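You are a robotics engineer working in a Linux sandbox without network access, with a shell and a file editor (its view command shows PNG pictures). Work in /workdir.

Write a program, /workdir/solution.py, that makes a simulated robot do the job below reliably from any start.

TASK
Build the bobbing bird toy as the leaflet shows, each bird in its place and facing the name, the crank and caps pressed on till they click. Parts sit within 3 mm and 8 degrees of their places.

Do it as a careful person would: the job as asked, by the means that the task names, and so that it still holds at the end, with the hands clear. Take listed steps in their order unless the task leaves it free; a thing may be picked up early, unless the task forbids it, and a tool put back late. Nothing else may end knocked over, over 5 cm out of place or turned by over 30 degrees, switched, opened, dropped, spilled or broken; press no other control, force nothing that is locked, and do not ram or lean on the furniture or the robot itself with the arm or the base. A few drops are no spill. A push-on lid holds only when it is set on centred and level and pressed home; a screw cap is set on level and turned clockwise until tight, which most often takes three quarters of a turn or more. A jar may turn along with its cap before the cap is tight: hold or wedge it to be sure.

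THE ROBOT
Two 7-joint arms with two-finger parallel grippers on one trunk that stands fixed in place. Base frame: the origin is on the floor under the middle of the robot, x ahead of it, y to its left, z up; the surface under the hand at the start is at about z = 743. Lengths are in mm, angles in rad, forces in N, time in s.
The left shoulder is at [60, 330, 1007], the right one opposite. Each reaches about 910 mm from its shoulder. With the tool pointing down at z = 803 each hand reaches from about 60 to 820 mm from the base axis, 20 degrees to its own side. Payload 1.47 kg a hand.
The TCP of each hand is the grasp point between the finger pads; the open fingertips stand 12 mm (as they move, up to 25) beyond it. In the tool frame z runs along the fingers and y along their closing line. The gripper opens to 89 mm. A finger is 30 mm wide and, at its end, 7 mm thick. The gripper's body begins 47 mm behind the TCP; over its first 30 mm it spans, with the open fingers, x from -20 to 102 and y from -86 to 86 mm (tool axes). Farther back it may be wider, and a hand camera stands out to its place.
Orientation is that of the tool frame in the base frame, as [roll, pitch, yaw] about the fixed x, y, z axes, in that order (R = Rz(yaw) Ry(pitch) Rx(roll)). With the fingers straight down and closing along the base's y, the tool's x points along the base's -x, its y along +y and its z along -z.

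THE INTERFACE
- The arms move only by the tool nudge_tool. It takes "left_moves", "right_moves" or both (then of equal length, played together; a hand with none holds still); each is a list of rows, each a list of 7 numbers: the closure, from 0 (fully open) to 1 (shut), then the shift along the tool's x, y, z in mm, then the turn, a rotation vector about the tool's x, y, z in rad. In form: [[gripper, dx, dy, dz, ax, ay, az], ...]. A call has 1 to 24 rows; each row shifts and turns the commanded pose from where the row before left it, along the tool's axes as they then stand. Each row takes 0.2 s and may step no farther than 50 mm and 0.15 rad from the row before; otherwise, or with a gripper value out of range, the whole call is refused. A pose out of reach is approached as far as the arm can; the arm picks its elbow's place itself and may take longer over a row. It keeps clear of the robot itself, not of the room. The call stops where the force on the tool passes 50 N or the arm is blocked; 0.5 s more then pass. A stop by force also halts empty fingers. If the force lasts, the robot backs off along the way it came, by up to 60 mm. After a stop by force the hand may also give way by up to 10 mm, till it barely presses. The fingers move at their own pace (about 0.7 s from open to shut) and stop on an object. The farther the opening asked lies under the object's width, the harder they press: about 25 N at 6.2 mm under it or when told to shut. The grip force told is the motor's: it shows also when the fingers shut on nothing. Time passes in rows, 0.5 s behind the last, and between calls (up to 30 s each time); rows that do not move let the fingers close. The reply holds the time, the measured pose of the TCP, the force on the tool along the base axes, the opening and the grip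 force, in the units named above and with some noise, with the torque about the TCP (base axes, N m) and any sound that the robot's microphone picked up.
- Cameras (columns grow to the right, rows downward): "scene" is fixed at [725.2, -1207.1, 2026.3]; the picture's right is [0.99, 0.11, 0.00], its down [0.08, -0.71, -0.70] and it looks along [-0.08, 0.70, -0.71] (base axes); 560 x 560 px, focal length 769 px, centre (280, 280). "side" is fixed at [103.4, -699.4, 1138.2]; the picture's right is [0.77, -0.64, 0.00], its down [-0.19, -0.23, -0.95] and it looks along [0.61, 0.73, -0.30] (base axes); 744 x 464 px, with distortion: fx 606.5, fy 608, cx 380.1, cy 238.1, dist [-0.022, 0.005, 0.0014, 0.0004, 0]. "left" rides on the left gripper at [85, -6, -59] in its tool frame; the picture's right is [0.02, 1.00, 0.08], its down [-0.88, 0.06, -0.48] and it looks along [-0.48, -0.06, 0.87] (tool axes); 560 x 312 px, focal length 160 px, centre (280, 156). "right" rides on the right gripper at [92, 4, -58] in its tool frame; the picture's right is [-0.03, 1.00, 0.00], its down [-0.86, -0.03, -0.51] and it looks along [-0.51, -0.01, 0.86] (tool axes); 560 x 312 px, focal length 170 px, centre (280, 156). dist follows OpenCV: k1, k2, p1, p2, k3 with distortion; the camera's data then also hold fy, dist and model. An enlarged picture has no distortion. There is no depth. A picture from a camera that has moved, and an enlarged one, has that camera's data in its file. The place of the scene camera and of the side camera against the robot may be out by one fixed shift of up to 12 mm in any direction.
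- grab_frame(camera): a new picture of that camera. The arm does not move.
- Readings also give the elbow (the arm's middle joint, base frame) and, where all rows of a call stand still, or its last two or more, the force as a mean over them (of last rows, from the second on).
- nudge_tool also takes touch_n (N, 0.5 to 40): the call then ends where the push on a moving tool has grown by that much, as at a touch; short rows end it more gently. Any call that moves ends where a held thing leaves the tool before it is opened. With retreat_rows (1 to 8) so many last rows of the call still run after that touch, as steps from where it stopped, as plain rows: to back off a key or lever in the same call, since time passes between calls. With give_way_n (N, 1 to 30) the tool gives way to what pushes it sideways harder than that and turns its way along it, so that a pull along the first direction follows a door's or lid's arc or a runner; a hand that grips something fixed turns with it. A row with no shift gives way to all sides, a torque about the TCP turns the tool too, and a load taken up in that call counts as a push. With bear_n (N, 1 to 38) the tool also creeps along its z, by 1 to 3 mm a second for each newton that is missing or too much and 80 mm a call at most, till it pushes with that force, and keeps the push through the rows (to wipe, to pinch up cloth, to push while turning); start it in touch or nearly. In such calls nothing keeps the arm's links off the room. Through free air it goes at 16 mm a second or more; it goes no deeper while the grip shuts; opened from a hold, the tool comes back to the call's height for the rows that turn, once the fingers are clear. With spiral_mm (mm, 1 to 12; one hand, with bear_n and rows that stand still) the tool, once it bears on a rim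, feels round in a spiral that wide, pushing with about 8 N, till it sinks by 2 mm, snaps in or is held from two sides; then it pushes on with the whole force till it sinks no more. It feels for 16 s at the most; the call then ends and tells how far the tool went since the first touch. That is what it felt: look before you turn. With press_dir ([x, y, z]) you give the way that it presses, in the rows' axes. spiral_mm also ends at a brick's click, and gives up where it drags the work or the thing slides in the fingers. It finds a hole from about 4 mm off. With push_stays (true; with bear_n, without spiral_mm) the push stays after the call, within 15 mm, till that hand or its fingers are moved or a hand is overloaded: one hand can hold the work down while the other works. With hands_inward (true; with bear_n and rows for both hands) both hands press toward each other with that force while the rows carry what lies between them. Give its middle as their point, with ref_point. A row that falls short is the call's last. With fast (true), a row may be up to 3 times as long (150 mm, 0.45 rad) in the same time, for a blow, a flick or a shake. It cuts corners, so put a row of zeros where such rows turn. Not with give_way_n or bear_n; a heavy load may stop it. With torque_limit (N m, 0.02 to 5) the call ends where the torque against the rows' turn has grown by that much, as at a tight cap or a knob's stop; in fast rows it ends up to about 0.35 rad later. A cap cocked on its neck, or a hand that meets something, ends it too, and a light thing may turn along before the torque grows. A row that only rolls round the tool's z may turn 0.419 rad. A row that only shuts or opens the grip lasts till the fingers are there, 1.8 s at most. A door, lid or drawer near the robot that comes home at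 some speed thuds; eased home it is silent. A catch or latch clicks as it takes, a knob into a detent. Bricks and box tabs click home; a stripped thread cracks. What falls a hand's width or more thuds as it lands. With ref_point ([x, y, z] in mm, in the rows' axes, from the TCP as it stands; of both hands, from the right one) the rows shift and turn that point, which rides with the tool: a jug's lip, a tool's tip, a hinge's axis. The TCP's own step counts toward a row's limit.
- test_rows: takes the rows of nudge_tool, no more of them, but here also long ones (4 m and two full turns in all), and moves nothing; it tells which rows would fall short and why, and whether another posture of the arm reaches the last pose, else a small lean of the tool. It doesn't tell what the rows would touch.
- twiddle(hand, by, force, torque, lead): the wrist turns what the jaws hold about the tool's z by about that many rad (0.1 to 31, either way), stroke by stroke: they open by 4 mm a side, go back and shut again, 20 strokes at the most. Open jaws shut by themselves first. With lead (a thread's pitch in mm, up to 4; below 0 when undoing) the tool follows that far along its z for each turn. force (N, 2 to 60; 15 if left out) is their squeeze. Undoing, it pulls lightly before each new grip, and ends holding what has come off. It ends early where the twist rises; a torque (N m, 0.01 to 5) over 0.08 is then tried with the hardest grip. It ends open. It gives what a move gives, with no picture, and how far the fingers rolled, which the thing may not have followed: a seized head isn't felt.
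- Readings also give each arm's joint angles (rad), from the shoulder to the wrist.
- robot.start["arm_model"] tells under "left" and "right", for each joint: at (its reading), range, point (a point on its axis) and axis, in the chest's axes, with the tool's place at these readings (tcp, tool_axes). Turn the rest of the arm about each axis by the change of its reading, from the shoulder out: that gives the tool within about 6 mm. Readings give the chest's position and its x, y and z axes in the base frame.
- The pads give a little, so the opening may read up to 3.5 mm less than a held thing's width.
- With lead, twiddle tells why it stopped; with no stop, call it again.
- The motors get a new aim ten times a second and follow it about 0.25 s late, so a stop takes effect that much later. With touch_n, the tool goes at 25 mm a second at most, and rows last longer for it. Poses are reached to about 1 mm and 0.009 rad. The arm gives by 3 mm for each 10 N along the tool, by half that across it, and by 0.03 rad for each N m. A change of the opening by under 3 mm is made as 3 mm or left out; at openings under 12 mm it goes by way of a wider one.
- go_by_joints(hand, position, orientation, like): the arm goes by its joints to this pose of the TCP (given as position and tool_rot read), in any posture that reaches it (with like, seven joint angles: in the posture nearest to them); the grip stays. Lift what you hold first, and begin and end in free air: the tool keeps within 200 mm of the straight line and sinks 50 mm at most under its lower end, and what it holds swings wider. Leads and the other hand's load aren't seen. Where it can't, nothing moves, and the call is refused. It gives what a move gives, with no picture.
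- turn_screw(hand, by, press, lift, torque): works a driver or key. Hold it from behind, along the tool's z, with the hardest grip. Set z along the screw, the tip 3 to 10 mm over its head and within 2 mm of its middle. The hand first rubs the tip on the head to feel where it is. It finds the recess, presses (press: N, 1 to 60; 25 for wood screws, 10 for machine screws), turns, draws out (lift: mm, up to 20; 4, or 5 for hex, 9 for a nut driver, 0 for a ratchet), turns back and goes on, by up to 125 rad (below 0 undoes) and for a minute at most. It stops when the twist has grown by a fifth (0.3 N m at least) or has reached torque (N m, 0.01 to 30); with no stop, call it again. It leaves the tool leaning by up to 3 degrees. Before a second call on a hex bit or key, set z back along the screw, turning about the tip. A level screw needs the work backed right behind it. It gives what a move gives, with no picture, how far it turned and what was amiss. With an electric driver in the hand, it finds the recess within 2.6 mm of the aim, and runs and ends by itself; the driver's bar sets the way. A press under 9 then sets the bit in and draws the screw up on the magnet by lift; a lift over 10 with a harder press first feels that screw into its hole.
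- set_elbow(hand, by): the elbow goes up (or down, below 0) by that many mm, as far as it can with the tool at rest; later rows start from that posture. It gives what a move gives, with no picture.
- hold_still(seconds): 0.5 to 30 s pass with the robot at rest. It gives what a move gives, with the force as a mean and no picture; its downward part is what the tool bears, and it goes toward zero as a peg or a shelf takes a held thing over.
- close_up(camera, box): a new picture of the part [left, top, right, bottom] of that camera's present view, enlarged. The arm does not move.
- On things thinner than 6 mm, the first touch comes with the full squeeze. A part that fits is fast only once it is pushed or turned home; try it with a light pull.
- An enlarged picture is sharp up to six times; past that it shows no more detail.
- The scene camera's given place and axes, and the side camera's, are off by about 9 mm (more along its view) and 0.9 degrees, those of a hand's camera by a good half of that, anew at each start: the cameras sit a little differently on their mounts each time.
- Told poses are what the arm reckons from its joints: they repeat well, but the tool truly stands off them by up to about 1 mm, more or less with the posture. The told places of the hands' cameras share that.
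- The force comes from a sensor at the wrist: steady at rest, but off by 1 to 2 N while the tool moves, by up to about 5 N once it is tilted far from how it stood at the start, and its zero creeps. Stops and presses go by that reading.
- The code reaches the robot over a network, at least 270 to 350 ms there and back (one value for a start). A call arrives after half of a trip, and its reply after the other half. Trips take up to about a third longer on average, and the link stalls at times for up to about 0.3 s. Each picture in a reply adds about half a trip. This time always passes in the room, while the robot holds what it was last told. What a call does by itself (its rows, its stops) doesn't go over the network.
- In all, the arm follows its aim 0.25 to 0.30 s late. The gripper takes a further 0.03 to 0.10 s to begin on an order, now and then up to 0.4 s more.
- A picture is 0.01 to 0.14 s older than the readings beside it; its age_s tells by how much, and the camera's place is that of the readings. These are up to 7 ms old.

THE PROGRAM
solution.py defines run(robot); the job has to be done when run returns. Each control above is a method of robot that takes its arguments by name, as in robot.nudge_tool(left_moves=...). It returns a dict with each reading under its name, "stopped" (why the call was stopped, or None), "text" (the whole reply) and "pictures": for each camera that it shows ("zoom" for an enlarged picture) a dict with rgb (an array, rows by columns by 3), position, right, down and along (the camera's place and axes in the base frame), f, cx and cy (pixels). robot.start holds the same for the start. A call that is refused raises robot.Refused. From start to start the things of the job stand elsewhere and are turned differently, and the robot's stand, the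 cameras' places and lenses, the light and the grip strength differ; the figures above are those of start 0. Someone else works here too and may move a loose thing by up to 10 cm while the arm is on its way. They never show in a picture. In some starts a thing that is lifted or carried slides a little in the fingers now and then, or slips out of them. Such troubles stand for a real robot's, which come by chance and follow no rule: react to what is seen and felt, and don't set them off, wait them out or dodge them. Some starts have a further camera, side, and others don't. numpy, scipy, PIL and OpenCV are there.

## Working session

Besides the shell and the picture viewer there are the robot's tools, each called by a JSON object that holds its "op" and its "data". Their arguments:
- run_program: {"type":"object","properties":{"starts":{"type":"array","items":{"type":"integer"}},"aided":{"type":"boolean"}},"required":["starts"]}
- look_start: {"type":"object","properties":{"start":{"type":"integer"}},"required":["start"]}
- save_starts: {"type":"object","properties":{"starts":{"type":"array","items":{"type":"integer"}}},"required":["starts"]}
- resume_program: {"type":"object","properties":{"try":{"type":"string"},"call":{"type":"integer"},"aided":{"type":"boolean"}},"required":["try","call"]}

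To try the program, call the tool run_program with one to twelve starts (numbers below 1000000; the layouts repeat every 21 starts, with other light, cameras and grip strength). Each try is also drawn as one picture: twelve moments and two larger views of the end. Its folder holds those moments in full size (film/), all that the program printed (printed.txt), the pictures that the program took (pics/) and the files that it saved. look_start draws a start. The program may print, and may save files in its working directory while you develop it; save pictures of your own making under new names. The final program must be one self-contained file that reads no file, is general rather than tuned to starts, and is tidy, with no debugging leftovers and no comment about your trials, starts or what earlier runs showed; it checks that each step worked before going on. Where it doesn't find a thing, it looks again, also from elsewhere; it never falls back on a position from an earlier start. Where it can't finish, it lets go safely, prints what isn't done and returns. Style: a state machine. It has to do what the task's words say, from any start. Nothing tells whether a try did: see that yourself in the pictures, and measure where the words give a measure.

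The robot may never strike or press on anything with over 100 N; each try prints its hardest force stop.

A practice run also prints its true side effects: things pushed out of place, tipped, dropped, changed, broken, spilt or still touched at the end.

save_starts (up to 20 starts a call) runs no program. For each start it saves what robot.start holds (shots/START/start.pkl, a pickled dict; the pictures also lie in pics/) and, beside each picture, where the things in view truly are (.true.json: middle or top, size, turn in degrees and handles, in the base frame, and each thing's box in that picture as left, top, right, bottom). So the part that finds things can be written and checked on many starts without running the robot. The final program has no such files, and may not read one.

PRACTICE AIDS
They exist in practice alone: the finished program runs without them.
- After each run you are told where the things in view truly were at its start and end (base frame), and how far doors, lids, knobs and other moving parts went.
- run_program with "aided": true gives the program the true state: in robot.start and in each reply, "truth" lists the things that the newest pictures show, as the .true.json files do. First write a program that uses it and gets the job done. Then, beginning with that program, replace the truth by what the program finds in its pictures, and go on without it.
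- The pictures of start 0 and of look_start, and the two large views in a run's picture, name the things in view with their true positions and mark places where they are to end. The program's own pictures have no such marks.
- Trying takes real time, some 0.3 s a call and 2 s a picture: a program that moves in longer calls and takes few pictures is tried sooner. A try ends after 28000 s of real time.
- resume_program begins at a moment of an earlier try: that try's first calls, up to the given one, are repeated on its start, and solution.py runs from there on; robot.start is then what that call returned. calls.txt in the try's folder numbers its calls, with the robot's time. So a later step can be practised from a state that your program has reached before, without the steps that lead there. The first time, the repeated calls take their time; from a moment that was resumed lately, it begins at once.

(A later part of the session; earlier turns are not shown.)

```bash
cd /workdir && cat src/g_sight.py src/h_plan.py
```

```text
# --------------------------------------------------------------------------- finding things


def stretch(factor):
    return np.diag([factor, factor, factor, 1.0])


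def find_board(pictures, height):
    """The board's pose and scale: its mat is the dark oblong with bright table all round."""
    step, shape, best = 5, mat_shape(1.0), (-np.inf,)
    inner, outer = (tuple(((2 * BOARD_HALF[::-1] * share + extra) // step).astype(int) | 1)
                    for share, extra in ((0.98, 0), (0.98, 70)))
    for heading in headings(np.eye(4), np.arange(-30, 31, 3)):
        points = apply(shift(640, 0, height) @ heading, grid((-400, 400), (-750, 750), step))
        brightness, views = np.zeros((2, len(points)))
        for picture in pictures:
            seen, red = picture.shows(points), sample(picture.rgb, picture.project(points))[:, 0]
            brightness += seen * np.clip(red / np.percentile(red[seen], 75) - 0.72, -0.2, 0.2)
            views += seen
        chart = (brightness / np.maximum(views, 1)).reshape(800 // step + 1, -1)
        within, around = (cv2.boxFilter(chart, -1, size, normalize=False, borderType=cv2.BORDER_CONSTANT).ravel()
                          for size in (inner, outer))
        contrast = around - 1.4 * within
        if contrast.max() > best[0]:
            best = (contrast.max(), shift(*points[contrast.argmax()]) @ heading)
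    pose = best[1]

    def place(x, picture):
        return shift(*x[:3]) @ pose @ turn(Z * x[3]) @ stretch(0.98 + x[4])

    x, found = fit_edges(pictures, shape, place, [30, 30, 3, 0.1, 0.03], (25, 15, 8, 5), slack=4)
    return place([*x[:4], 0.02], None), 0.98 + x[4], found.max()


def fit_freely(pictures, shape, pose, reaches, screens=()):
    """The pose near a given one, in all six freedoms, that lies on the pictures' edges."""
    def place(x, _=None):
        return nudged(pose, x, shape.centre)

    return place(fit_edges(pictures, shape, place, [10] * 3 + [10 / shape.radius] * 3, reaches, screens)[0])


def calibrate(pictures, hands, frame, scale):
    """Finds how the cameras truly sit on the hands, from pictures of the frame from many sides and ranges.

    hands tells for each picture which of the two took it. Returns a correction of each camera's pose,
    the frame's pose, the kit's scale, and the share of the frame's outline found in each picture.
    """
    shape, sighted = frame_shape(scale), []
    poses = headings(shift(*-frame[:3, 3]) @ frame, np.add.outer((0, 180), range(-6, 7, 3)).ravel())
    for picture in pictures:
        ray = unit(picture.eye - apply(frame, shape.centre))
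        spots = np.vstack([frame[:3, 3] + grid((-27, 27), (-27, 27), 3) + ray * depth for depth in range(-32, 33, 8)])
        scores = match_edges(picture, shape, poses, spots, 3)
        pose = shift(*spots[scores.max(0).argmax()]) @ poses[scores.max(1).argmax()]
        sighted.append(fit_freely([picture], shape, pose, (4, 2, 1)))
    sighted = np.array(sighted)
    turns = np.arctan2(sighted[:, :3, 0] @ frame[:3, 1], sighted[:, :3, 0] @ frame[:3, 0])
    frame = frame @ turn(Z * (np.median(wrap(2 * turns)) / 2 + np.pi * (np.cos(turns).sum() < 0)))

    def correction(x, hand):
        return shift(*x[5 + 6 * hand:8 + 6 * hand]) @ turn(x[8 + 6 * hand:11 + 6 * hand])

    def standing(x):
        return frame @ shift(*x[:3]) @ turn(Z * x[3])

    def place(x, picture):
        camera = picture.pose @ correction(x, hands[pictures.index(picture)])
        return picture.pose @ inv(camera) @ standing(x) @ stretch(1 + x[4])

    def misses(x):
        apart = [(picture.project(apply(place(x, picture), shape.corners))
                  - picture.project(apply(pose, shape.corners))) / picture.pixels_per_mm(pose[:3, 3])
                 for picture, pose in zip(pictures, sighted)]
        return np.r_[np.ravel(apart), x / doubts]

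    doubts = np.array([30, 30, 30, 0.1, 0.05] + ([8] * 3 + [0.012] * 3) * 2)
    rough = least_squares(misses, 0 * doubts, x_scale=doubts, loss="soft_l1", f_scale=0.5, max_nfev=40).x
    fine, found = fit_edges(pictures, shape, lambda x, picture: place(rough + x, picture), doubts, (2, 1, 0.7))
    x = rough + fine
    return [correction(x, hand) for hand in (0, 1)], standing(x), scale * (1 + x[4]), found


def fit_level(pictures, shape, pose, reaches, screens=(), rise=0.1):
    """The pose that lies on the pictures' edges when the shape keeps its tilt and nearly its height."""
    def place(x, _=None):
        return nudged(pose, [*x[:3], 0, 0, x[3]], shape.centre)

    return place(fit_edges(pictures, shape, place, [10, 10, rise, 10 / shape.radius], reaches, screens)[0])


def likeness(pictures, shape, pose, screens=(), reach=1.0):
    """How well (0 to 1) the pictures show the shape in a pose, by its outline and by its paints."""
    edges, paints = np.zeros(2), np.zeros(2)
    skin, tints = apply(pose, shape.skin), np.array([TINTS[paint] for paint in shape.paints])
    for picture in pictures:
        zoom, eye = picture.pixels_per_mm(apply(pose, shape.centre)), apply(inv(pose), picture.eye)
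        spread = max(reach * zoom, 1.6)
        outline = Outline(picture, shape, pose, screens).find_edges(2 * spread)
        belief = outline.misses(np.zeros(len(outline.points)), spread)[1]
        edges += outline.weights @ np.minimum(belief / 0.4, 1) / zoom, outline.weights.sum() / zoom
        seen = dot(shape.normals, unit(eye - shape.skin)) > 0.3
        seen[seen] = picture.shows(skin[seen], screens) & ~shape.hides(shape.skin[seen], eye, -0.2)
        paints += picture.painted(skin[seen], tints[seen]).sum(), seen.sum()
    return edges[0] / max(edges[1], shape.radius) * min(0.4 + paints[0] / max(paints[1], 1), 1)


def right_way_round(pictures, part, pose, screens):
    """Some parts look much the same end for end; one small feature tells which way they point."""
    shape = part.shape
    if part.kind == "camshaft":
        other, feature = turn(np.pi * np.array([np.cos(CAM_PHASES[1]), np.sin(CAM_PHASES[1]), 0])), shape.solids[1:2]
    elif part.kind == "frame":
        other, feature = turn(np.pi * Z), [solid for solid in shape.solids if solid.paint == "pale"]
    elif part.kind == "deck":
        return max((pose, pose @ turn(np.pi * Z)), key=lambda way: likeness(pictures, shape, way, screens))
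    else:
        return pose
    rest = Bulk([solid for solid in shape.solids if solid not in feature])
    feature = Shape(feature, step=1.0)
    return max((pose, pose @ other), key=lambda way: likeness(pictures, feature, way, [*screens, (rest, way)]))


def bedded(shape, pose, terrain):
    """A level pose lifted and tipped as uneven ground under the shape asks."""
    skin, middle = apply(pose, shape.skin), apply(pose, shape.centre)
    lift = np.maximum(terrain.height(skin) - skin[:, 2], terrain.height(skin).min() - skin[:, 2].min() - 5)
    levers = np.c_[np.ones(len(skin)), (skin - middle)[:, :2]]
    rise, along_x, along_y = linprog([1, 0, 0], -levers, -lift, bounds=[(None, None), (-0.4, 0.4), (-0.4, 0.4)]).x
    return nudged(pose, [0, 0, rise, along_y, -along_x, 0], shape.centre)


def sightings(pictures, part, spots, screens, terrain, count):
    """Pairs of likeness and pose, the best first, for where a part may lie on one of some spots."""
    shape, found = part.shape, []
    reach = 4 if shape.radius > 60 else 2
    spots = spots[np.all(spots[:, :2] // 2 % (reach // 2) == 0, axis=1)]
    for rank, underside in enumerate(part.undersides):
        poses = part.lying(underside)
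        middles = spots + np.minimum(apply(poses[0], shape.centre), 12 if part.kind == "frame" else 40)
        votes, views = np.zeros((2, len(spots)))
        for picture in pictures:
            seen = picture.shows(middles, screens)
            votes += seen * picture.painted(middles, TINTS[part.paint])
            views += seen
        for _, rough in search(pictures, shape, poses, spots[votes > 0.45 * views], reach, screens, count + 1):
            near = [picture for picture in pictures if picture.shows(apply(rough, shape.corners)).mean() > 0.5]
            reaches = (1.5 * reach, reach, 2, 1)
            level = fit_level(near, shape, rough, reaches, screens)
            found.append((likeness(near, shape, level, screens) - 0.02 * bool(rank), level))
            for start in [level] + [bedded(shape, rough, terrain)] * (reach > 2):
                pose = fit_freely(near, shape, start, reaches, screens)
                found.append((likeness(near, shape, pose, screens) - 0.02 * bool(rank) - 0.04, pose))
    return sorted(found, key=lambda sighting: -sighting[0])


def read_bird_order(picture, sheet):
    """The birds' paints from the far end to the crank, as the leaflet's view from above has them.

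    sheet is the leaflet's pose, with x up the page and y to its left. Also tells how sure (0 to 1) that is.
    """
    middles, best = apply(sheet, grid((10, 110), (-230, 230), 2)), (0, None)
    for pitch in (25, 28, 31):
        columns = [middles[:, None] + [sheet[:3, :3] @ (up, -k * pitch / 2, 0) for up in (-6, 0, 6)]
                   for k in range(-3, 4)]
        light = [sample(picture.rgb, picture.project(column)).mean((1, 2)) for column in columns]
        deck = np.mean([picture.painted(column, TINTS["dark"]) for column in columns[::2]], axis=(0, 2))
        deck *= picture.shows(columns[0][:, 1]) & picture.shows(columns[-1][:, 1])
        birds = [{"red": picture.painted(columns[k], TINTS["red"]).mean(1),
                  "green": picture.painted(columns[k], TINTS["green"]).mean(1),
                  "pale": np.clip(2 * light[k] / (np.max(light[::2], axis=0) + 0.01) - 2, 0, 1)} for k in (1, 3, 5)]
        for order in itertools.permutations(BIRD_NAMES):
            sureness = np.max(deck * np.prod([bird[paint] for bird, paint in zip(birds, order)], axis=0))
            best = max(best, (sureness, order), key=lambda reading: reading[0])
    return best


# --------------------------------------------------------------------------- planning holds

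HOVER = 55.0      # how high over a part the hand takes its last look
STANDOFF = 20.0   # how far before the mouth of its seat a part is lined up
PLAY = 10.0       # how much wider than a part the fingers open

Hold = namedtuple("Hold", "cost part arm tool width set_down")


class Step:
    """One part's place in the toy: its pose there, the way and the depth it goes in, and what takes it."""

    def __init__(self, name, seat, depth, host, inward=-Z, clicks=False):
        self.name, self.seat, self.depth, self.host = name, seat, depth, host
        self.inward, self.clicks = inward, clicks
        self.part, self.clicked = None, False


def building_steps(frame, bird_order, scale):
    """The leaflet's steps, in their order."""
    def at(*place):
        return shift(*np.multiply(place, scale))

    lengthwise = frames(0.0, Y, X)
    base = Step("frame", np.eye(4), 0, None)
    base.part = frame
    shaft = Step("camshaft", at(0, 0, SHAFT_Z) @ lengthwise, (POST_TOP - SHAFT_Z + SHAFT_RADIUS) * scale, base)
    crank = Step("crank", at(SHOULDER, 0, SHAFT_Z) @ lengthwise, (STUB_END - SHOULDER) * scale, shaft, -X, True)
    deck = Step("deck", at(0, 0, POST_TOP), (PIN_TOP - POST_TOP) * scale, base)
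    deck_top = POST_TOP + DECK_HEIGHT
    caps = [Step("cap", at(x, PIN_Y, deck_top), (PIN_TOP - deck_top) * scale, base, clicks=True)
            for x in (-PIN_X, PIN_X)]
    rods, birds = [], []
    for x, phase, paint in zip((-CAM_PITCH, 0, CAM_PITCH), CAM_PHASES, bird_order):
        foot = SHAFT_Z + CAM_RADIUS + CAM_THROW * np.sin(phase)
        rods.append(Step("rod", at(x, 0, foot), (deck_top - foot) * scale, deck))
        birds.append(Step(BIRD_NAMES[paint], at(x, 0, foot + ROD_LENGTH - SOCKET_DEPTH), SOCKET_DEPTH * scale, rods[-1]))
    return [shaft, crank, deck, *caps, *rods, *birds]


def ways_to_hold(part, scale):
    """Tool poses in the part's axes, with the widths held and what each way costs.

    A line is a middle, a closing direction, a width and a cost. A pad place tells where on the pads that
    middle comes: how far from their centre line, how far from their tips, and the cost.
    """
    round_about = spins(Z, 24)[:, :3, 0]
    corners = [(side * 11, 4, 0.5) for side in (-1, 1)]
    if part.kind == "camshaft":
        middle = CAM_THROW * np.array([np.cos(CAM_PHASES[1]), np.sin(CAM_PHASES[1]), 0])
        lines, pads = [(middle, line, 2 * CAM_RADIUS, 0) for line in round_about], [(0, 10, 0), (0, 6, 0.2)]
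    elif part.kind == "crank":
        lines = [(Z * CRANK_THICKNESS / 2, line, 2 * CRANK_RADIUS, 0) for line in round_about]
        pads = [(8, 10, 0), (-8, 10, 0), (0, 4, 0.5), *corners]
    elif part.kind == "deck":
        lines = [((x, 0, DECK_HEIGHT / 2), line, 2 * DECK_HALF[1], abs(x) / 50) for x in (-30, 0, 30) for line in (Y, -Y)]
        lines += [((0, y, DECK_HEIGHT / 2), line, DECK_HEIGHT, 1) for y in (-18, 18) for line in (Z, -Z)]
        pads = [(0, 5.5, 0), (0, 2, 0.2), *corners]
    elif part.kind == "cap":
        lines, pads = [(Z * 7.5, X, 2 * CAP_RADIUS, 0)], [(0, 5, 0), (6, 3, 0.25), (-6, 3, 0.25), *corners]
    elif part.kind == "rod":
        lines = [(Z * (ROD_LENGTH - 9), X, 2 * ROD_HALF, 0)]
        pads = [(0, 10, 0), (0, 3, 0.4), (12.5, 2.3, 0.6), (-12.5, 2.3, 0.6)]
    else:
        lines = [((0, -1, 27.5), side * np.array([np.cos(roll), 0, np.sin(roll)]), 2 * BIRD_HALF + 8 * roll ** 2,
                  2 * abs(roll)) for roll in np.radians(range(-30, 31, 10)) for side in (-1, 1)]
        lines += [((0, 2.3, 39.4), line, 72.8, 2.5) for line in (Y, -Y)]
        pads = [(0, 10, 0), (0, 5, 0.3), *corners]
    tools, widths, costs = [], [], []
    for (middle, line, width, line_cost), (across, deep, pad_cost) in itertools.product(lines, pads):
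        axes = spins(line, 36)[:, :3, :3] @ unit(np.cross(line, Z if abs(line[2]) < 0.9 else X))
        poses = frames(np.multiply(middle, scale), np.cross(line, axes), axes)
        tools += list(poses @ shift(-across, 0, deep - fingertip(width * scale)))
        widths += [width * scale] * len(axes)
        costs += [line_cost + pad_cost] * len(axes)
    return np.array(tools), np.array(widths), np.array(costs)


def backed_off(tools, by):
    """Tool poses moved as nearly upward as goes with the pads staying in their planes."""
    tools, line = tools.copy(), tools[..., :3, 1]
    tools[..., :3, 3] += by * unit(Z - line * line[..., 2:])
    return tools


def hovering(tools):
    return shift(0, 0, HOVER - 25) @ backed_off(tools, 25)


def awkwardness(arm, tools, widths, terrain):
    """What it costs to close or open the fingers at each of some tool poses; infinite where it can't be done."""
    costs = np.full(tools.shape[:-2], np.inf)
    upright = (tools[..., 2, 2] < -0.42) & (abs(tools[..., 2, 1]) < 0.58)
    tools, widths = tools[upright], np.broadcast_to(widths, upright.shape)[upright].round()
    strain = np.maximum(arm.strain(tools), arm.strain(hovering(tools)))
    cost = np.where(strain < 1, strain ** 2 + angle_between(tools[:, :3, 2], -Z) + abs(tools[:, 2, 1]), np.inf)
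    for width in np.unique(widths):
        shut, wide = arm.hand(width)[1], arm.hand(width + PLAY)[1]
        for points, margin, lift, price in ((wide[::12], 2, 0, np.inf), (shut, 2, 0, np.inf), (wide, 2, 0, np.inf),
                                            (wide[::3], 2, 25, np.inf), (wide, 5, 0, 0.4)):
            left = np.flatnonzero((widths == width) & np.isfinite(cost))
            for batch in np.array_split(left, len(left) // 500 + 1):
                cost[batch[terrain.room(apply(backed_off(tools[batch], lift), points), margin) < 1]] += price
    costs[upright] = cost
    return costs


def set_down_poses(bench, part, seat, terrain):
    """Where a part may be put down to be taken anew."""
    if part.kind == "camshaft":
        return seat @ spins(Z, 24)
    spots = apply(bench.board, grid((-120, 80), (-300, 300), 10))
    taken = np.uint8(abs(terrain.heights - bench.board[2, 3]) < 1)
    room = Terrain(cv2.distanceTransform(taken, cv2.DIST_L2, 5), []).height(spots)
    reaches = [norm(spots - arm.shoulder) for arm in bench.arms]
    poses = part.lying(part.undersides[0])
    underside = max(part.undersides, key=lambda side: np.max(-(part.pose @ part.twins)[:, 2, :3] @ side))
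    if underside is not part.undersides[0]:
        poses = np.concatenate([poses, part.lying(underside)])
    wanted = part.shape.radius + 35
    chosen = {np.argmax(10 * np.minimum(room, wanted) - np.maximum(reach, 620) + room / 10)
              for reach in (*reaches, np.max(reaches, axis=0))}
    return np.concatenate([shift(*spots[k]) @ poses for k in chosen])


def plan_hold(bench, part, seat):
    """The best way to take a part to its seat or, where no single hold does that, to a better place."""
    grasps, widths, costs = ways_to_hold(part, bench.scale)
    terrain, skin = bench.terrain([part]), part.shape.skin[::len(part.shape.skin) // 150 + 1]
    local = apply(inv(grasps), np.vstack([skin, part.shape.corners[::3]]))
    for width in np.unique(widths):
        for batch in np.array_split(np.flatnonzero(widths == width), 20):
            costs[batch[bench.arms[0].hand(width + PLAY)[0].distance(local[batch]).min(1) < 3]] = np.inf
    grasps, widths, costs = (values[np.isfinite(costs)] for values in (grasps, widths, costs))

    def prices(pose, which=slice(None)):
        """By arm, twin and grasp."""
        tools = (pose @ part.twins)[:, None] @ grasps[which]
        return np.array([awkwardness(arm, tools, widths[which], terrain) + costs[which] / 2 for arm in bench.arms])

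    def best_hold(totals, set_down):
        hand, twin, k = np.unravel_index(totals.argmin(), totals.shape)
        return Hold(totals.min(), part, bench.arms[hand], part.pose @ part.twins[twin] @ grasps[k], widths[k], set_down)

    taking, seating = prices(part.pose), prices(seat).min(1, keepdims=True)
    if part.kind == "crank":
        seating[bench.arms.index(bracing_arm(bench, seat))] = np.inf
    best = best_hold(taking + seating, None)
    if best.cost < 4 or not np.isfinite(taking.min()):
        return best
    first, last = (np.argsort(values.min((0, 1)))[:120] for values in (taking, seating))
    for pose in set_down_poses(bench, part, seat, terrain):
        leaving = np.full(seating.shape, np.inf)
        leaving[..., first] = prices(pose, first).min(1, keepdims=True)
        if np.min(taking + leaving) + 2 < best.cost:
            onward = min(np.min(prices(pose, last) + seating[..., last]), 20 + 5 * bench.chance.random())
            best = min(best, best_hold(taking + leaving + onward + 2, pose), key=lambda hold: hold.cost)
    return best


def bracing_arm(bench, crank_seat):
    """The arm on the side away from the crank."""
    return min(bench.arms, key=lambda arm: arm.shoulder @ crank_seat[:3, 2])


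def poking_pose(bench, arm, point, way, gap):
    """A tool pose that has the fingertips on a point, to push or to bear along a way."""
    tip, choices = fingertip(gap), []
    if way[2] < -0.9:
        for heading, lean in itertools.product(spins(Z, 24), np.radians([0, -10, 10, -20, 20, -30, 30])):
            choices.append((shift(*point) @ heading @ frames(0.0, X, -Z) @ turn(Y * lean, (0, 0, 8)) @ shift(0, 0, -tip),
                            2 * abs(lean)))
    else:
        leans, rolls = np.radians([12, 20, 30]), np.radians([0, -10, 10, -20, 20])
        for side, lean, roll in itertools.product((-1, 1), leans, rolls):
            pose = frames(point, -side * way, -Z) @ turn(X * roll) @ turn(-Y * side * lean)
            choices.append((pose @ shift(side * 15, 0, 2 - tip), 0.3 * (side < 0)))
    tools, costs = map(np.array, zip(*choices))
    costs = costs + awkwardness(arm, shift(*-way * 8) @ tools, gap, bench.terrain())
    if not np.isfinite(costs.min()):
        raise Trouble("the %s hand can't get at the place to press" % arm.side)
    return tools[costs.argmin()]
```

```bash
cd /workdir && cat src/i_job.py dev/record.py dev/env.py dev/build.sh; cat /tmp/x/t7.py
```

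```text
# --------------------------------------------------------------------------- the job

SURE, LIKELY = 0.72, 0.58  # likeness at which a sighting is trusted at once, and when nothing better shows


class State(Enum):
    FIND_BOARD = auto()
    CALIBRATE = auto()
    FIND_PARTS = auto()
    READ_LEAFLET = auto()
    PLAN = auto()
    APPROACH = auto()
    GRASP = auto()
    SET_DOWN = auto()
    CARRY = auto()
    LINE_UP = auto()
    INSERT = auto()
    RELEASE = auto()
    CHECK = auto()
    PRESS = auto()
    RECOVER = auto()
    INSPECT = auto()
    FINISH = auto()
    DONE = auto()


class Job:
    """The state machine: each state is a method that returns the next state."""

    def __init__(self, robot):
        self.robot, self.bench = robot, Bench(robot)
        self.frame = self.steps = self.step = self.hold = self.goal = None
        self.survey, self.troubles = [], Counter()

    def run(self):
        state = State.FIND_BOARD
        while state is not State.DONE:
            LOG("==", state.name)
            DUMP(self, state)
            try:
                state = getattr(self, state.name.lower())()
            except (Trouble, self.robot.Refused) as trouble:
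                print("%s: %s" % (self.step.name if self.step else "getting ready", trouble))
                LOG("TROUBLE", trouble)
                state = self.after_trouble(state)

    def after_trouble(self, state):
        self.troubles[self.step] += 1
        if state is State.FINISH:
            return State.DONE
        if self.troubles[self.step] > 3:
            return State.FINISH
        return State.RECOVER if self.steps else State.FIND_BOARD

    # ---- getting ready

    def find_board(self):
        bench = self.bench
        area = WORK_PLACE + grid((-210, 220), (-480, 560), 40)
        for arm in bench.arms:
            elsewhere = shift(*bench.chance.uniform((0, -40, 0), (60, 40, 60)) * bool(self.troubles))
            arm.swing_to(elsewhere @ bench.resting_pose(arm))
        board, scale, found = find_board([arm.look(area) for arm in bench.arms], WORK_PLACE[2])
        if found < 0.5:
            raise Trouble("the board isn't seen")
        bench.parts = []
        bench.set_board(board, scale, unknown_height=115)
        self.frame = Part("frame", scale)
        spots = apply(board, grid((-160, 100), (-240, 240), 6))
        pictures = [arm.look(np.vstack([spots, spots + 100 * Z])) for arm in bench.arms]
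        found = search(pictures, self.frame.shape, headings(np.eye(4), range(0, 180, 6)), spots, 5)
        if not found:
            raise Trouble("the frame isn't seen")
        self.frame.pose = found[0][1]
        return State.CALIBRATE

    def half_of_board(self, arm):
        return apply(self.bench.board, grid((-200, 170), sorted((0, 385 * arm.sign)), 46))

    def calibrate(self):
        """Looks at the frame from near and at the board from afar, and fits cameras, scale and board to that."""
        bench, frame = self.bench, self.frame
        pictures, hands, surveys = [], [], ([], [])
        for hand, arm in enumerate(bench.arms):
            near = bench.viewpoints(arm, apply(frame.pose, frame.shape.corners), 235, 5)
            for pose in near:
                bench.travel(arm, pose)
                pictures.append(bench.look_at(arm, frame.shape, frame.pose, 22))
            for pose in bench.viewpoints(arm, self.half_of_board(arm), 390, 3):
                bench.travel(arm, pose)
                surveys[hand].append(bench.look(arm, self.half_of_board(arm), 1.3))
                if surveys[hand][-1].shows(apply(frame.pose, frame.shape.corners)).mean() > 0.3:
                    pictures.append(bench.look_at(arm, frame.shape, frame.pose, 25))
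            bench.rest(arm)
            hands += [hand] * (len(pictures) - len(hands))
        fixes, pose, scale, found = calibrate(pictures, hands, frame.pose, bench.scale)
        LOG("calibration", scale, found, *[np.r_[f[:3, 3], 1000 * rotvec(f)] for f in fixes])
        if min(np.median(found[np.equal(hands, hand)]) for hand in (0, 1)) < 0.7:
            raise Trouble("the pictures of the frame don't agree")
        for picture, hand in zip(pictures, hands):
            picture.pose = picture.pose @ fixes[hand]
        mat = apply(bench.board, grid((-130, 130), (-330, 330), 10))
        for arm, fix, survey in zip(bench.arms, fixes, surveys):
            arm.set_mount(arm.mount @ fix)
            arm.mat_tint = np.median(np.vstack([picture.tints(mat[picture.shows(mat)]) for picture in survey]), axis=0)
            for picture in survey:
                picture.pose, picture.mat_tint = picture.pose @ fix, arm.mat_tint
        self.survey = surveys[0] + surveys[1]
        board = shift(0, 0, pose[2, 3] - bench.board[2, 3]) @ bench.board
        bench.set_board(fit_level(self.survey + pictures, mat_shape(scale), board, (12, 6, 3, 1.5), rise=0.001), scale)
        self.frame = Part("frame", scale)
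        self.frame.pose = pose
        kit = [Part(kind, scale) for kind in ("deck", "camshaft")] + [Part("bird", scale, paint) for paint in BIRD_NAMES]
        bench.parts = [self.frame, *kit] + [Part(kind, scale) for kind in ("crank", "rod", "rod", "rod", "cap", "cap")]
        return State.FIND_PARTS

    def find_parts(self):
        self.seek(self.survey)
        return State.READ_LEAFLET

    def read_leaflet(self):
        bench = self.bench
        sheet = bench.board @ shift(BOARD_HALF[0] * bench.scale + 25, 0, -BOARD_THICKNESS) @ turn(-Y * np.radians(58))
        pictures = self.survey
        for y in (-130, -60, 0, 130):
            sureness, order = max((read_bird_order(picture, sheet) for picture in pictures), key=lambda read: read[0])
            LOG("leaflet", sureness, order)
            if sureness > 0.4:
                self.steps = building_steps(self.frame, order, bench.scale)
                return State.PLAN
            pictures = bench.look_round(apply(sheet, (50, y, 0)), 130, 2)
        raise Trouble("the leaflet can't be read")

    # ---- finding and following parts

    def missing(self):
        return [part for part in self.bench.parts if part.pose is None]

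    def spot(self, pictures, spots, least):
        """Gives the missing parts the places on some spots at which the pictures show them."""
        bench = self.bench
        terrain = Terrain(bench.floor.heights, bench.bodies())
        for name in dict.fromkeys(part.name for part in self.missing()):
            wanted = [part for part in self.missing() if part.name == name]
            shape = wanted[0].shape
            for score, pose in sightings(pictures, wanted[0], spots, bench.bodies(), terrain, len(wanted)):
                skin = apply(pose, shape.skin)
                buried = sum(np.mean(body.distance(apply(inv(at), skin)) < 0.5) for body, at in bench.bodies()[1:])
                if wanted and score > least and buried < 0.15:
                    wanted.pop().pose = right_way_round(pictures, wanted[-1], pose, bench.bodies())
                    LOG("found", name, score, apply(pose, shape.centre), pose[:3, 0], pose[:3, 2])

    def seek(self, pictures):
        """Finds the missing parts: in the given pictures, else in new ones of the whole table."""
        bench = self.bench
        spots = grid((200, 950), (-650, 750), 2)
        x, y = apply(inv(bench.board), spots)[:, :2].T
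        spots = spots[(x > -300) & (x < 180) & (abs(y) < 440)]
        spots[:, 2] = bench.floor.height(spots)
        on_board = spots[:, 2] > bench.board[2, 3] - 1
        on_things = np.c_[spots[:, :2], Terrain(0, bench.bodies()).height(spots)]
        for least in (SURE, (SURE + LIKELY) / 2, LIKELY):
            for places in (spots[on_board], spots[~on_board], on_things[on_things[:, 2] > 0]):
                self.spot(pictures, places, least)
            if not self.missing() or least == LIKELY:
                break
            pictures = []
            for arm in bench.arms:
                for pose in bench.viewpoints(arm, self.half_of_board(arm), 350, 3):
                    bench.travel(arm, pose)
                    pictures.append(bench.look(arm, self.half_of_board(arm), 1.6))
                bench.rest(arm)
        if self.missing():
            raise Trouble("not found: " + ", ".join(part.name for part in self.missing()))

    def follow(self, arm, part):
        """Looks whether a part still is about where it was, and notes its exact place."""
        bench = self.bench
        pictures, screens = [bench.look_at(arm, part.shape, part.pose)], bench.bodies([part])
        pose = fit_level(pictures, part.shape, part.pose, (4, 2, 1, 0.6), screens)
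        score = likeness(pictures, part.shape, pose, screens)
        LOG("follow", part.name, score, (pose - part.pose)[:3, 3], 57.3 * rotvec(pose @ inv(part.pose)))
        SHOW(pictures, part.shape, pose, screens)
        if score > LIKELY:
            self.place_at(part, pose)
        return score > LIKELY

    def place_at(self, part, pose):
        """Notes a part's pose; the frame takes along what is built into it."""
        if part is self.frame:
            for step in self.steps:
                if step.part:
                    step.part.pose = pose @ inv(part.pose) @ step.part.pose
        part.pose = pose

    def feel_in_hand(self):
        """Checks that the part is still held, and measures how it sits in the fingers."""
        arm, part = self.hold.arm, self.hold.part
        if abs(arm.gap - self.hold.width + 1) > 5:
            raise Trouble("the fingers stand %.0f mm apart: the %s isn't held" % (arm.gap, part.name))
        picture, screens = self.bench.look_at(arm, part.shape, part.pose), self.bench.bodies([part])
        tool, before = picture.pose @ inv(arm.mount), part.in_hand

        def place(x, _=None):
            return tool @ shift(*x[:3]) @ turn(x[3:], (0, 0, 15)) @ before

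        x = fit_edges([picture], part.shape, place, [0.5, 0.3, 0.5, 0.02, 0.03, 0.02], (3, 1.5, 0.8, 0.5), screens, 0.05)[0]
        score = likeness([picture], part.shape, place(x), screens)
        LOG("in hand", part.name, score, x[:3], 57.3 * x[3:])
        SHOW([picture], part.shape, place(x), screens)
        part.in_hand = inv(tool) @ place(x)
        part.pose = arm.pose @ part.in_hand

    # ---- one part

    def seat(self):
        return self.frame.pose @ self.step.seat

    def inward(self):
        return self.frame.pose[:3, :3] @ self.step.inward

    def plan(self):
        self.step = next((step for step in self.steps if not step.part), None)
        if not self.step:
            return State.INSPECT
        built = [step.part for step in self.steps]
        loose = [part for part in self.bench.parts if part.name == self.step.name and part not in built]
        self.hold = min((plan_hold(self.bench, part, self.seat()) for part in loose), key=lambda hold: hold.cost)
        LOG("hold", self.step.name, self.hold.cost, self.hold.arm.side, self.hold.tool[:3].T.ravel(), self.hold.set_down is not None)
        if not np.isfinite(self.hold.cost):
            raise Trouble("no hand can take it where it lies")
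        return State.APPROACH

    def approach(self):
        bench, (_, part, arm, tool, width, _) = self.bench, self.hold
        grasp = inv(part.pose) @ tool
        bench.rest(bench.other(arm))
        arm.set_gap(width + PLAY)
        bench.travel(arm, hovering(tool))
        if not self.follow(arm, part):
            raise Trouble("it isn't where it was")
        self.hold = self.hold._replace(tool=part.pose @ grasp)
        return State.GRASP

    def grasp(self):
        _, part, arm, tool, width, set_down = self.hold
        arm.move_to(backed_off(tool, 25))
        arm.move_to(tool, pace=5, touch_n=8)
        arm.settle_at(tool)
        arm.set_gap(0)
        arm.load, part.in_hand = part, inv(tool) @ part.pose
        arm.move_to(shift(0, 0, HOVER) @ arm.pose, pace=15)
        self.feel_in_hand()
        return State.CARRY if set_down is None else State.SET_DOWN

    def tool_for(self, pose):
        """The best tool pose that brings the held part to a pose."""
        _, part, arm, _, width, _ = self.hold
        tools = pose @ part.twins @ inv(part.in_hand)
        terrain = self.bench.terrain()
        for lift in (0, 3, 8):
            costs = awkwardness(arm, shift(0, 0, lift) @ tools, width, terrain)
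            if np.isfinite(costs.min()):
                return tools[np.argmin(costs + 0.03 * abs(solve_joints(arm.shoulder, tools)[0][:, 6] - arm.joints[6]))]
        raise Trouble("it can't be put in place as it now sits in the fingers")

    def set_down(self):
        arm, part = self.hold.arm, self.hold.part
        goal = self.tool_for(self.hold.set_down)
        self.bench.travel(arm, shift(0, 0, HOVER) @ goal)
        self.feel_in_hand()
        goal = self.tool_for(self.hold.set_down)
        arm.move_to(shift(0, 0, 4) @ goal, pace=15)
        arm.glide(shift(0, 0, -0.5) @ goal, pace=1, touch_n=3)
        self.let_go(arm)
        if not self.follow(arm, part):
            raise Trouble("it didn't stay as it was set down")
        return State.PLAN

    def let_go(self, arm):
        arm.load = None
        arm.set_gap(arm.gap + PLAY)
        arm.move_to(backed_off(arm.pose, 25), hovering(arm.pose), pace=12)

    def carry(self):
        arm, step = self.hold.arm, self.step
        self.goal = self.tool_for(self.seat())
        self.bench.travel(arm, shift(*-self.inward() * (step.depth + STANDOFF)) @ self.goal)
        return State.LINE_UP

    def line_up(self):
        arm, part, step = self.hold.arm, self.hold.part, self.step
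        twin = inv(self.seat()) @ self.goal @ part.in_hand
        self.feel_in_hand()
        if not self.follow(arm, self.frame):
            raise Trouble("the frame isn't where it was")
        host, seat = step.host.part, self.seat()
        if host is not self.frame:
            if not self.follow(arm, host):
                raise Trouble("the %s isn't in its place" % host.name)
            nominal = self.frame.pose @ step.host.seat @ host.twins
            astray = host.pose @ inv(nominal[np.argmin(norm(rotvec(inv(host.pose) @ nominal)))])
            seat[:2, 3] = apply(astray, seat[:3, 3])[:2]
            LOG("host", (seat - self.seat())[:3, 3])
        self.goal = seat @ twin @ inv(part.in_hand)
        if step.name == "crank":
            self.brace()
        return State.INSERT

    def brace(self):
        """Sets the free hand's fingers behind the far post, so that the frame bears the push on the crank."""
        bench, way = self.bench, -self.inward()
        arm = bracing_arm(bench, self.seat())
        pose = poking_pose(bench, arm, apply(self.frame.pose, np.array([-POST_OUTER, 0, SHAFT_Z]) * bench.scale), way, 30)
        arm.set_gap(30)
        bench.travel(arm, shift(*-way * 12) @ pose, make_room=False)
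        arm.glide(pose, pace=3, touch_n=4)

    def insert(self):
        arm, step, inward = self.hold.arm, self.step, self.inward()

        def short():
            return (self.goal[:3, 3] - arm.pose[:3, 3]) @ inward

        arm.settle_at(shift(*-inward * (step.depth + 3)) @ self.goal)
        arm.glide(shift(*inward * 1.5) @ self.goal, pace=2, touch_n=6)
        LOG("short", short(), arm.text)
        way = (inward @ arm.pose[:3, :3]).tolist()
        if short() > step.depth - 3:
            arm.play(np.zeros((3, 6)), bear_n=10, spiral_mm=3, press_dir=way)
            LOG("spiral", short(), arm.text)
            arm.glide(shift(*inward * (short() + 1.5)) @ arm.pose, pace=2, touch_n=6)
            LOG("short", short())
        if step.clicks:
            for force in (15, 25, 38):
                if "click" in arm.text:
                    break
                arm.play(np.zeros((6, 6)), bear_n=force, press_dir=way)
                LOG("bear", force, short(), arm.text)
            step.clicked = "click" in arm.text
        return State.RELEASE

    def release(self):
        bench, arm = self.bench, self.hold.arm
        if self.step.name == "crank":
            other = bench.other(arm)
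            other.move_to(shift(*self.inward() * 12) @ other.pose, pace=5)
        self.let_go(arm)
        bench.rest(bench.other(arm))
        return State.CHECK

    def check(self):
        bench, arm, part = self.bench, self.hold.arm, self.hold.part
        self.follow(arm, self.frame)
        pictures, screens = [bench.look_at(arm, part.shape, part.pose)], bench.bodies([part])
        pose = fit_freely(pictures, part.shape, part.pose, (4, 2, 1, 0.6), screens)
        SHOW(pictures, part.shape, pose, screens)
        nominal = self.seat() @ part.twins
        off = inv(nominal[np.argmin(norm(rotvec(inv(pose) @ nominal)))]) @ pose
        LOG("check", part.name, likeness(pictures, part.shape, pose, screens), apply(off, part.shape.centre) - part.shape.centre, 57.3 * rotvec(off))
        self.step.part, part.pose = part, self.seat()
        return State.PLAN

    def recover(self):
        arm, part = self.hold.arm, self.hold.part
        if arm.load:
            self.let_go(arm)
        pictures = self.bench.look_round(apply(part.pose, part.shape.centre), 120, 2)
        part.pose = None
        self.seek(pictures)
        return State.PLAN

    def inspect(self):
        for picture in self.bench.look_round(apply(self.frame.pose, (0, 0, 80)), 115, 3):
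            SHOW([picture], self.frame.shape, self.frame.pose, self.bench.bodies([self.frame]))
        return State.FINISH

    def finish(self):
        for arm in self.bench.arms:
            self.bench.rest(arm)
        return State.DONE


def run(robot):
    Job(robot).run()


import pickle as _pickle, time as _time, traceback as _tb
class _Rec:
    def __init__(s, robot):
        s._r = robot; s.start = robot.start; s.Refused = robot.Refused; s.log = []; s.f = open('log.txt', 'w'); s.t = 0; s.n = 0
    def __getattr__(s, name):
        def call(**kw):
            s.n += 1
            try: r = getattr(s._r, name)(**kw)
            except s._r.Refused as e:
                s.log.append((name, kw, str(e))); s.f.write(f'{s.n} {name} REFUSED {e}\n'); raise
            c = dict(r); c['pictures'] = {k: {**v, 'rgb': cv2.imencode('.png', np.asarray(v['rgb'], np.uint8), [cv2.IMWRITE_PNG_COMPRESSION, 1])[1]} for k, v in r.get('pictures', {}).items()}
            s.log.append((name, kw, c))
            if 'left_position' in r:
                s.t = r['time_s']; h = kw.get('hand') or ('left' if 'left_moves' in kw else 'right')
                o = {k: v for k, v in kw.items() if k not in ('hand', 'position', 'orientation', 'like', 'left_moves', 'right_moves', 'press_dir')}
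                extra = {k: v for k, v in r.items() if not k.startswith(('left_', 'right_', 'chest', 'time_s', 'text', 'pictures', 'truth')) and v}
                s.f.write(f"  [{s.n}] {s.t:.0f}s {name[:5]} {h[0]} {np.round(r[h+'_position'],1).tolist()} F{np.round(r[h+'_ft_force'],1).tolist()} gap {r[h+'_finger_gap']} {o or ''} {extra or ''}\n"); s.f.flush()
            return r
        return call
_run = run
_REC = None
def LOG(*a):
    if _REC: _REC.f.write(f'[{_REC.n}] ' + ' '.join(str(np.round(x, 2)) if isinstance(x, (np.ndarray, float)) else str(x) for x in a) + '\n'); _REC.f.flush()
KEEP = {}
def run(robot):
    global _REC
    np.set_printoptions(suppress=True, linewidth=200)
    _REC = _Rec(robot); t0 = _time.time()
    try: _run(_REC)
    except Exception: LOG(_tb.format_exc()); print(_tb.format_exc()[-900:])
    finally:
        print('sim %.0f s, real %.0f s, cpu %.0f s, calls %d' % (_REC.t, _time.time() - t0, _time.process_time(), _REC.n))
        _pickle.dump(dict(start=robot.start, log=_REC.log, keep=KEEP), open('rec.pkl', 'wb'))
def SHOW(pictures, shape, pose, screens=()):
    for j, pic in enumerate(pictures):
        k = 2 if pic.size[0] < 600 else 1
        im = cv2.resize((np.clip(pic.rgb[:, :, ::-1] ** 0.8, 0, 1) * 255).astype(np.uint8), None, fx=k, fy=k, interpolation=cv2.INTER_CUBIC)
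        P = (Outline(pic, shape, pose, screens).pixels + .5) * k - .5
        for p in P: cv2.circle(im, (int(p[0] * 16), int(p[1] * 16)), 20, (255, 255, 0), -1, cv2.LINE_AA, 4)
        if len(P):
            a = np.maximum(P.min(0) - 90, 0).astype(int); b = (P.max(0) + 90).astype(int); im = im[a[1]:b[1], a[0]:b[0]]
        cv2.imwrite(f's{_REC.n:03d}_{j}.jpg', im)
def DUMP(job, state):
    if state.name not in ('PLAN', 'GRASP', 'CARRY', 'LINE_UP', 'INSERT', 'RECOVER', 'CHECK', 'INSPECT', 'PRESS', 'FIND_PARTS', 'SET_DOWN'): return
    b = job.bench; idx = lambda p: None if p is None else b.parts.index(p)
    KEEP[_REC.n, state.name] = _pickle.loads(_pickle.dumps(dict(board=b.board, scale=b.scale, parts=[(p.kind, p.paint if p.kind == 'bird' else None, p.pose, p.in_hand) for p in b.parts],
        arms=[(a.mount, a.told_mount, a.mat_tint, a.closure, idx(a.load), a.shoulder, a.lens.f) for a in b.arms], goal=job.goal,
        steps=job.steps and [(s.name, idx(s.part), s.clicked) for s in job.steps], step=job.step and job.steps.index(job.step),
        hold=job.hold and (job.hold.cost, idx(job.hold.part), b.arms.index(job.hold.arm), *job.hold[3:]))))
import sys,pickle,time,glob,json,os
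sys.path.insert(0,'/workdir/dev')
from mont import mont
import truth
for f in sorted(glob.glob('/workdir/src/*.py')): exec(compile(open(f).read(),f,'exec'))
np.set_printoptions(suppress=True,precision=2,linewidth=200)
def LOG(*a): print(*[np.round(x,2) if isinstance(x,(np.ndarray,float)) else x for x in a])
KEEP={}
def dec(d): return dict(d,rgb=cv2.imdecode(d['rgb'],1))
def rec(s): return pickle.load(open(sorted(glob.glob(f'/workdir/runs/*{s}/rec.pkl' if isinstance(s,str) else f'/workdir/runs/*_start{s}/rec.pkl'))[-1],'rb'))
def bgr(p): return (np.clip(p.rgb[:,:,::-1]**0.8,0,1)*255).astype(np.uint8)
def draw(pic,items,k=2,crop=True,size=None):
    im=cv2.resize(bgr(pic),None,fx=k,fy=k,interpolation=cv2.INTER_CUBIC); allp=[]
    for shape,pose in items:
        o=Outline(pic,shape,pose,[i for i in items if i[1] is not pose]); P=(o.pixels+.5)*k-.5; allp.append(P)
        for p in P: cv2.circle(im,(int(p[0]*16),int(p[1]*16)),12,(255,255,0),-1,cv2.LINE_AA,4)
    P=np.vstack(allp if crop is True or not crop else allp[:crop])
    if crop and len(P):
        a=np.maximum(P.min(0)-25*k,0).astype(int); b=(P.max(0)+25*k).astype(int); im=im[a[1]:b[1],a[0]:b[0]]
    if size:
        f=min(size[0]/im.shape[1],size[1]/im.shape[0]); im=cv2.resize(im,None,fx=f,fy=f,interpolation=cv2.INTER_AREA)
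    return im
def euler(T): return np.degrees(Rotation.from_matrix(T[:3,:3]).as_euler('xyz'))
def true_board(s):
    T=truth.load(s%21 if s>39 else s); sh=[t for t in T if 'camshaft' in t['name']][0]; cr=[t for t in T if 'crank' in t['name']][0]; f=[t for t in T if 'frame' in t['name']][0]
    sc=sh['size'][2]/200; b=[t for t in T if 'project board' in t['name']]
    yaw=(b[0]['yaw']+45)%90-45 if b else cr['yaw'] if s%21!=18 else 4
    B=turn(Z*np.radians(yaw)); B[:3,3]=np.array(sh['centre'])-B[:3,:3]@[88*sc,-4,0]
    if b: B[:2,3]=b[0]['centre'][:2]
    B[2,3]=f['foot_top_z'][0]
    return B,sc,T
def load_views(s,fixes=None):
    R=rec(s); K=R['keep']
    class Rb: start=R['start']
    bench=Bench(Rb); out=[]
    if fixes is not None:
        for a,f in zip(bench.arms,fixes): a.set_mount(a.mount@f)
    for tag,side,d in K['pics']:
        a=bench.arms[side=='right']; p=Picture(dec(d),d['tool']@a.mount,[(a.hand(88)[0],d['tool'])]); p.tag=tag; p.side=side; out.append(p)
    return bench,K,out
cd /workdir; cat src/*.py dev/record.py "$@" > solution.py; python -m py_compile solution.py; rm -rf __pycache__
exec(open('/workdir/dev/env.py').read())
GT=pickle.load(open('/tmp/x/gt.pkl','rb'))
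_L=LOG
for s in map(int,sys.argv[1:]):
    fx,fr,k=pickle.load(open(f'/tmp/x/cal{s}.pkl','rb'))
    bench,K,P=load_views(s,fx); P=[p for p in P if p.tag in('survey',)]; b=GT[s][0]; bench.set_board(b,k)
    g=apply(b,grid((-140,140),(-340,340),10))
    for p in P: p.mat_tint=np.median(p.tints(g[p.shows(g)]),0)
    job=Job(bench.arms[0].robot); job.bench=bench; job.survey=P; job.frame=Part('frame',k); job.frame.pose=fr
    bench.parts=[job.frame]+[Part(kind, k) for kind in ("deck", "camshaft")] + [Part("bird", k, paint) for paint in BIRD_NAMES]+[Part(kind, k) for kind in ("crank", "rod", "rod", "rod", "cap", "cap")]
    o=[s]; LOG=lambda *a: o.append(round(float(a[2 if a[0]=='found' else 1]),2)); SURE=.72 if s!=49 else .6
    t=time.time(); job.find_parts(); t1=time.time(); job.read_leaflet(); print(*o,[x.name[0] for x in job.steps[-3:]],'%.0fs %.0fs'%(t1-t,time.time()-t1),'shaft',euler(inv(b)@bench.parts[2].pose).round())
    o=''
    for st in job.steps:
        t=time.time()
        try: job.plan()
        except Trouble as e: pass
        h=job.hold; o+=f' | {st.name[:5]} {h.arm.side[0]} {h.cost:.1f}{"*" if h.set_down is not None else ""} t{np.degrees(angle_between(h.tool[:3,2],-Z)):.0f} {time.time()-t:.0f}s'
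        if st.name=='crank':
            try: poking_pose(bench,bracing_arm(bench,job.seat()),apply(fr,np.array([-POST_OUTER,0,SHAFT_Z])*k),-job.inward(),30)
            except Trouble as e: o+=' NOBRACE'
        st.part=h.part; h.part.pose=job.seat()
        if st.clicks:
            try: poking_pose(bench,h.arm,apply(job.seat(),Z*k*(CAP_HEIGHT if st.name=='cap' else CRANK_THICKNESS)),job.inward(),0)
            except Trouble as e: o+=' NOPOKE'
    print(o)
```

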